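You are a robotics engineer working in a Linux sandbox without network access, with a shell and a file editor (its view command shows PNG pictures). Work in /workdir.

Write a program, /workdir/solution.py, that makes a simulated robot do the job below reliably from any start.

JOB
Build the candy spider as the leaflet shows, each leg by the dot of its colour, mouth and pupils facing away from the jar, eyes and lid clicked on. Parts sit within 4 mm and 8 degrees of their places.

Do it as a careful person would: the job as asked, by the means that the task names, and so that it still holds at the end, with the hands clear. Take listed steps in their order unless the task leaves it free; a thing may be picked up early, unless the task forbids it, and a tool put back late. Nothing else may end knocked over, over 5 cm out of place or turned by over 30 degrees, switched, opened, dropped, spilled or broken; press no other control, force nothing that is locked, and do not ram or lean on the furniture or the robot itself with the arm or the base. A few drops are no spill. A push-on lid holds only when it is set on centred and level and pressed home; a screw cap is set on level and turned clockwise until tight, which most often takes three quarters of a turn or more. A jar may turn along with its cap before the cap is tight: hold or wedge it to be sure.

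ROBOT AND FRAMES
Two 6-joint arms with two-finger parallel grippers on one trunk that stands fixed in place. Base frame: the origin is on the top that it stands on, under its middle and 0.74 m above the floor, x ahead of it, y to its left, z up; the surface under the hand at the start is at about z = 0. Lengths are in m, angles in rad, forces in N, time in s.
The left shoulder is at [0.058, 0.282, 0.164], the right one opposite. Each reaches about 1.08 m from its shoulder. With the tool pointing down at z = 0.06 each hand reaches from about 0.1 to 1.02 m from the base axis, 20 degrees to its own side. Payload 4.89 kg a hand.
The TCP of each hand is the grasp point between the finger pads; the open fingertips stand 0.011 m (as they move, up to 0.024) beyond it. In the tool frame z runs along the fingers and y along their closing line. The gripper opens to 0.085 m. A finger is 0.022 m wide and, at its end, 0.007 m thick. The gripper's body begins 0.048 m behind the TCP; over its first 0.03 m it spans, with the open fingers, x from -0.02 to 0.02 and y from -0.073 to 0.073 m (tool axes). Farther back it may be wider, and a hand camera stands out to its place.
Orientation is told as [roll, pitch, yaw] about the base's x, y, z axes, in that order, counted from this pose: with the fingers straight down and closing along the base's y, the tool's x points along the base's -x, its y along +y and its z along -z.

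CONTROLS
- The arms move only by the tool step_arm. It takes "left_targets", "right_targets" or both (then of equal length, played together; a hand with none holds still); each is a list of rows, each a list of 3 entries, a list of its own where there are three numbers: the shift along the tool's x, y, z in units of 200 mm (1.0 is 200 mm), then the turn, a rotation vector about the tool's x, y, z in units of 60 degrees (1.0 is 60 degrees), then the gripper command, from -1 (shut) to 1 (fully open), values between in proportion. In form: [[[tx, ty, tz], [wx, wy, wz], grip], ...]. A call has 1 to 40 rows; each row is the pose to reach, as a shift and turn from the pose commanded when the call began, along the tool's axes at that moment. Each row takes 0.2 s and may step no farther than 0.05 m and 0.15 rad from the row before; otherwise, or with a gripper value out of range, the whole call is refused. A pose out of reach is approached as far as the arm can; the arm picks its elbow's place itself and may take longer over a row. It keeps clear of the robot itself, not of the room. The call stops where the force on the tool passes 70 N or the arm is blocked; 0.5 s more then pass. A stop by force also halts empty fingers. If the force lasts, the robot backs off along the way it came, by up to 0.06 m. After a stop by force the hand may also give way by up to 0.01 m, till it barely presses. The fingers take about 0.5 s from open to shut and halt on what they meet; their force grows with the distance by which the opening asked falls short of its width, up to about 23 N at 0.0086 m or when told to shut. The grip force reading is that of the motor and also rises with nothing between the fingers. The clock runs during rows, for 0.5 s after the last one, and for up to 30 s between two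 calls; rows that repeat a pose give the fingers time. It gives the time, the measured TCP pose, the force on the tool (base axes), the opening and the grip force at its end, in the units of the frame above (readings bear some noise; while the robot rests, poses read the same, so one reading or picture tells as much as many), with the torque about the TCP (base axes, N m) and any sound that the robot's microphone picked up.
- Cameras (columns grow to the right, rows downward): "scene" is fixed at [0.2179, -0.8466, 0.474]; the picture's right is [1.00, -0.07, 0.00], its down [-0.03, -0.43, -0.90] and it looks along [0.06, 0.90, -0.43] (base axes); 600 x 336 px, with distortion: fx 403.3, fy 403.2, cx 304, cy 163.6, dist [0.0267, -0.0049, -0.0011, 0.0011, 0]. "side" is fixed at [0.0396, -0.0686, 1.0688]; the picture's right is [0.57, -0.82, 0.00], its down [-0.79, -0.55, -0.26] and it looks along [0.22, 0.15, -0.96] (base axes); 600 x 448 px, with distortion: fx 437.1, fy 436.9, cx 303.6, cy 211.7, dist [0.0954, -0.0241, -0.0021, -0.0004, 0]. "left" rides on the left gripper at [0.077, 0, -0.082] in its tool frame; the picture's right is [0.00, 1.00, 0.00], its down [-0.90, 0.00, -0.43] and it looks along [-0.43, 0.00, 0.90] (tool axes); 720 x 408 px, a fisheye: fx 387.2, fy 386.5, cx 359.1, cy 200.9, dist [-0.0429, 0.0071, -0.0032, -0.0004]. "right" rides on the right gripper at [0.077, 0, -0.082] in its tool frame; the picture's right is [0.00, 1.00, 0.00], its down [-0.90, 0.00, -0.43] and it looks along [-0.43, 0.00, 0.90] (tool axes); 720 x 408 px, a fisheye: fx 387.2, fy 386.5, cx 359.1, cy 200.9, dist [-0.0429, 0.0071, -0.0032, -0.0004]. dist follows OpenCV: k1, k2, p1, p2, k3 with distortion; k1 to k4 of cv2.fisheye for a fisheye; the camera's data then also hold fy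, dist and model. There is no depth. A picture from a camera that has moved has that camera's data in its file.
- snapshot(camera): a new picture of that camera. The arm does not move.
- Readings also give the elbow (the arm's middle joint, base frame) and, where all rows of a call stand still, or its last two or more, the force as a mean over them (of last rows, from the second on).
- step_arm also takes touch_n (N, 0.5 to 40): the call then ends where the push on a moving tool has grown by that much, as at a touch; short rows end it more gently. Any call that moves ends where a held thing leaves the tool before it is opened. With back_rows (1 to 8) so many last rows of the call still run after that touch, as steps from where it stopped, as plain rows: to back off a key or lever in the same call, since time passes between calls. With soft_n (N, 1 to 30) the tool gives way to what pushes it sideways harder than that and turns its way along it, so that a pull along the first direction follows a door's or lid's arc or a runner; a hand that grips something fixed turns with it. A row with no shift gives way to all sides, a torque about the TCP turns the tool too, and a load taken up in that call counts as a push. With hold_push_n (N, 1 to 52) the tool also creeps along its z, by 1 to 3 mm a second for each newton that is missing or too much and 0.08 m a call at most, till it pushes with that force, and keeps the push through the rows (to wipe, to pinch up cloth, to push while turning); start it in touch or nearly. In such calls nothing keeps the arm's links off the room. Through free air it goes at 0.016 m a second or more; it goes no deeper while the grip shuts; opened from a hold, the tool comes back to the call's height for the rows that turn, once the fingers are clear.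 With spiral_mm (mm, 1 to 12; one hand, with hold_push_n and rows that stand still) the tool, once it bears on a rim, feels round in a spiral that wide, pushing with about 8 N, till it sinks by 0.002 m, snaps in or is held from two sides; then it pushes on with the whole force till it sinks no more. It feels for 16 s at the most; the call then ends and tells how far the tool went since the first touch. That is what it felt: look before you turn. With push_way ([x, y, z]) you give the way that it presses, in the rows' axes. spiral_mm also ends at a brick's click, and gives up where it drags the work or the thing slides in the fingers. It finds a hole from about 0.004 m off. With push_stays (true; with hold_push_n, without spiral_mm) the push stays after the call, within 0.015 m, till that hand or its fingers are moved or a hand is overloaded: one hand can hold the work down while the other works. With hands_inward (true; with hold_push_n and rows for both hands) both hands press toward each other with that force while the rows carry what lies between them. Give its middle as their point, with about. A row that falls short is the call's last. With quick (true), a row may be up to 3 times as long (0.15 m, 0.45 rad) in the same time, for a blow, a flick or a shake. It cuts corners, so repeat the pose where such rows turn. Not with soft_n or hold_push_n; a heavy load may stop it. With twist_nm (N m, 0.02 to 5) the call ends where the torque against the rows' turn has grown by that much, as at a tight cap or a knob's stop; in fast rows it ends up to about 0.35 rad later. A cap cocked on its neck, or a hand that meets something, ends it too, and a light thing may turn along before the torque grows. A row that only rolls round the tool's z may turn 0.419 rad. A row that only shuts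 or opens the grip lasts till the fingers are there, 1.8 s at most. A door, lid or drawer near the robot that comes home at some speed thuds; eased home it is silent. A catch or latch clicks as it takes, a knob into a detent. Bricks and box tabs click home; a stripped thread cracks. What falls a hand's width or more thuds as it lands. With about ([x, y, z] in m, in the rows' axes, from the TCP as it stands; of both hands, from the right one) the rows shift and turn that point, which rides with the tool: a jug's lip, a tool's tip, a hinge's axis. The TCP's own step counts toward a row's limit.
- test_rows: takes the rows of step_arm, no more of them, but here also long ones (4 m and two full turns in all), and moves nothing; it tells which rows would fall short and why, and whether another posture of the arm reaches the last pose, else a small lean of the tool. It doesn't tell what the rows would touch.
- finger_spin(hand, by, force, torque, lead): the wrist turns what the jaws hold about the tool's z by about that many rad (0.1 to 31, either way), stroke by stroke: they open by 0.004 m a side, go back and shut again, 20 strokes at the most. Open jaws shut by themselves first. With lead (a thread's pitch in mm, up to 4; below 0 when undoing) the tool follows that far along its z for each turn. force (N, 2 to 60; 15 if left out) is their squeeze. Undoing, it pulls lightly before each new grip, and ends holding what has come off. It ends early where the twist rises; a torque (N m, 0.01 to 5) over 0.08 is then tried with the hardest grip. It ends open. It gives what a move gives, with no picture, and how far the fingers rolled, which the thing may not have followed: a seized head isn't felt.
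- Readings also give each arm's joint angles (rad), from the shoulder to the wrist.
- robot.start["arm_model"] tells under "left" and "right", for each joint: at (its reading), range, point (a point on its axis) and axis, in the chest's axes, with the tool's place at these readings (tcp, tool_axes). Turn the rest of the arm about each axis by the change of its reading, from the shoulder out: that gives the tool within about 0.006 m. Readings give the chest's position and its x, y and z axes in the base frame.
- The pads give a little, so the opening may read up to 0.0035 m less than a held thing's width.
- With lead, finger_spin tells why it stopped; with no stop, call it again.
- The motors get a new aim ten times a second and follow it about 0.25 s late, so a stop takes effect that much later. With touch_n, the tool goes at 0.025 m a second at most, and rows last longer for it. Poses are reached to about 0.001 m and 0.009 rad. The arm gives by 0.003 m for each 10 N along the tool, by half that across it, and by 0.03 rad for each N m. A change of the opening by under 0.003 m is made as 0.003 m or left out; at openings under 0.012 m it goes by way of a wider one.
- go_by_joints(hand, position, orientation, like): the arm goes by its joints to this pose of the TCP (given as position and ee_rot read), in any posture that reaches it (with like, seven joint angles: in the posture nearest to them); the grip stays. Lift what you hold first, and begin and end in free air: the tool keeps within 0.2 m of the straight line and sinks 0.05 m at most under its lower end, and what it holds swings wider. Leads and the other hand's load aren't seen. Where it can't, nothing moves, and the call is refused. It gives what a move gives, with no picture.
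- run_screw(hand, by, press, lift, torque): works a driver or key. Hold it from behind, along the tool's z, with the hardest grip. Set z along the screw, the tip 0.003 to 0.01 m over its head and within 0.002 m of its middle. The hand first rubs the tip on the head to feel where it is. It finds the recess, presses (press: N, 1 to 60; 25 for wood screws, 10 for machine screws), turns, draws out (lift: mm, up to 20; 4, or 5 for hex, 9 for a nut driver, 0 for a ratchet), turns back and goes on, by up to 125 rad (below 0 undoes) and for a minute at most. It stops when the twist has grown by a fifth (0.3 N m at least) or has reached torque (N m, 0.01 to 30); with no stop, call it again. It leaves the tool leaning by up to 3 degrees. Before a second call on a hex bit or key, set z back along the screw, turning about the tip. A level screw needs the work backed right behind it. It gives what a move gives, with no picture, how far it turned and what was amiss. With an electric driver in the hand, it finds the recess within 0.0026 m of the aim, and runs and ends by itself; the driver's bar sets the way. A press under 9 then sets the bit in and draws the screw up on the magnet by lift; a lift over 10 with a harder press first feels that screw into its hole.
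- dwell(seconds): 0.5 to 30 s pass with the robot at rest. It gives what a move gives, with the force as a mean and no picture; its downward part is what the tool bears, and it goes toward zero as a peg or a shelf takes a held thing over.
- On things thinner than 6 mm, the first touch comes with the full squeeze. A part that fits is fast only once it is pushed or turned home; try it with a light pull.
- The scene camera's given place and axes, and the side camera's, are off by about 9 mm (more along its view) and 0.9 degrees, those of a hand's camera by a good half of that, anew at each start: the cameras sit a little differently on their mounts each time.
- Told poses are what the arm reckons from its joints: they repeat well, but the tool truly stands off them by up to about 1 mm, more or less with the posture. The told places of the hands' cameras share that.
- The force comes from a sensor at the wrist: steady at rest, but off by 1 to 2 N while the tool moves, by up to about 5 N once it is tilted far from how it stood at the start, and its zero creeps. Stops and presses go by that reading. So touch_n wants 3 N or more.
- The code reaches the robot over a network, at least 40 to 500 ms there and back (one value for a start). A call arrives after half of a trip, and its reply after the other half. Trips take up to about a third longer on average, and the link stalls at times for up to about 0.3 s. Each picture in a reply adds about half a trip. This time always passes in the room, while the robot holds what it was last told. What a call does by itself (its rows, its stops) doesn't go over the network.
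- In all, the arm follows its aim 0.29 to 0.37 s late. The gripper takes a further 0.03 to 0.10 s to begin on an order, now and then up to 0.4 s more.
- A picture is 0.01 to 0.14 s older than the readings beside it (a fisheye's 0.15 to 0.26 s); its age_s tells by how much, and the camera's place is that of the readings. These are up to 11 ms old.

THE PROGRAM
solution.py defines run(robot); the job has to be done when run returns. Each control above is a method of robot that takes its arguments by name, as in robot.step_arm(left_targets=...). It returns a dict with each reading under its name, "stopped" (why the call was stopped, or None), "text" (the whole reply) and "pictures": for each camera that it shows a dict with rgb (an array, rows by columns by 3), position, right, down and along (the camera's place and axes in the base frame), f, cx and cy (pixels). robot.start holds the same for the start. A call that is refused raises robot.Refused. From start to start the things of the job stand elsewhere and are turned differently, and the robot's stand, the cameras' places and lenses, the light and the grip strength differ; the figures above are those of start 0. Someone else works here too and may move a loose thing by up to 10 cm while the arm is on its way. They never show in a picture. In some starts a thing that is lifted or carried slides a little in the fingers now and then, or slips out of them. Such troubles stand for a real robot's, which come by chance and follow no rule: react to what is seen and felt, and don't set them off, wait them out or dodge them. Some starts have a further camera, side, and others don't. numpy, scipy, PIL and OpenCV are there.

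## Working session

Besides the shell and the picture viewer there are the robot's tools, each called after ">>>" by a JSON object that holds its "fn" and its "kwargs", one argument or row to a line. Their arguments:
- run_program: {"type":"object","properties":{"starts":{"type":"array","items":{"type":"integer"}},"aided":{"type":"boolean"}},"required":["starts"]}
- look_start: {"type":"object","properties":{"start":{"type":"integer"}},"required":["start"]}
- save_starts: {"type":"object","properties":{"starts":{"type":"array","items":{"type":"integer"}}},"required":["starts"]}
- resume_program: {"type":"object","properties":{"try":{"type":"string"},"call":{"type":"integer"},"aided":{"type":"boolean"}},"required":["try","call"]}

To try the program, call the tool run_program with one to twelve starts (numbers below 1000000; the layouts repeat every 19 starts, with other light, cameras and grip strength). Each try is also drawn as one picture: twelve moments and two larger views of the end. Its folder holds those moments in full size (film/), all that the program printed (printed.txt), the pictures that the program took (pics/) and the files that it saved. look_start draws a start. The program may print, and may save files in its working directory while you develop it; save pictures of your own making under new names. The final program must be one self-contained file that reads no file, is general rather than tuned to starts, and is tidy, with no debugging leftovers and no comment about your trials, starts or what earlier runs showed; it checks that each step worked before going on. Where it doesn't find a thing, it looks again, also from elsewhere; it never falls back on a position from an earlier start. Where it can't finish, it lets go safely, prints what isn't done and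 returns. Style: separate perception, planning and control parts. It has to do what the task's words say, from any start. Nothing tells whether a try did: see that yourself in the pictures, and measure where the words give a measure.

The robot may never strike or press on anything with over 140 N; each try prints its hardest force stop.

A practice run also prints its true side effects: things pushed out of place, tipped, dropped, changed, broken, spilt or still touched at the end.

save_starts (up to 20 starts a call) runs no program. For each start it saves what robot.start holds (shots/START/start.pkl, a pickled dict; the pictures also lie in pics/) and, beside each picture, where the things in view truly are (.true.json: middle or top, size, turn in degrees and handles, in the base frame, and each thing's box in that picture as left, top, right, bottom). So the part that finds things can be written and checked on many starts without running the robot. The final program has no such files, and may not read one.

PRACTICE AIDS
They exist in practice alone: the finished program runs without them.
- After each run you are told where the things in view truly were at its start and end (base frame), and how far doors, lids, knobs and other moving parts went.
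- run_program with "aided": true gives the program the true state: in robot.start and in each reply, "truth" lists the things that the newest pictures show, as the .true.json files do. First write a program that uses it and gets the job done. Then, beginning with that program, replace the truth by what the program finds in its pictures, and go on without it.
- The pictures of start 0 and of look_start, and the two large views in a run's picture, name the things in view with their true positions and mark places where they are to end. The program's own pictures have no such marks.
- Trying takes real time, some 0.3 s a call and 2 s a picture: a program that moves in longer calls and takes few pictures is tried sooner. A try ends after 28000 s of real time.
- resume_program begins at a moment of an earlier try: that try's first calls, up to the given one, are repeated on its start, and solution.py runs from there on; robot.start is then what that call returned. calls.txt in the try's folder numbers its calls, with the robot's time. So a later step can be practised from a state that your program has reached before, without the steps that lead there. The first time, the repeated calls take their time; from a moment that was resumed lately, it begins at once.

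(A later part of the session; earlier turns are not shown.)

View /tmp/ends031.png

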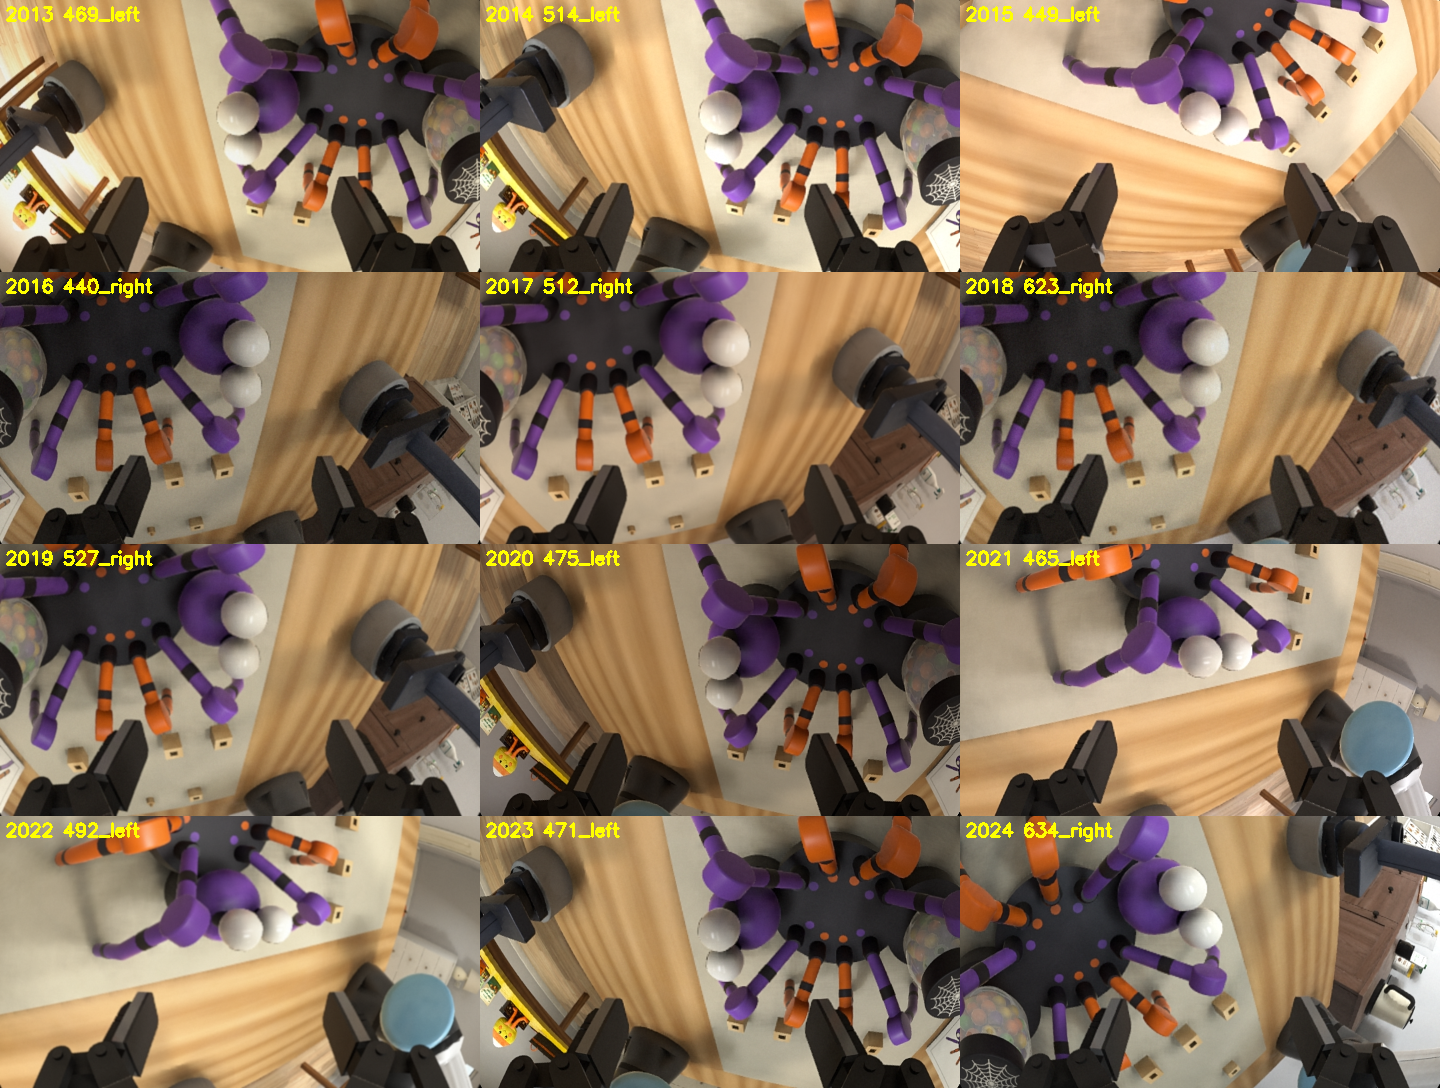

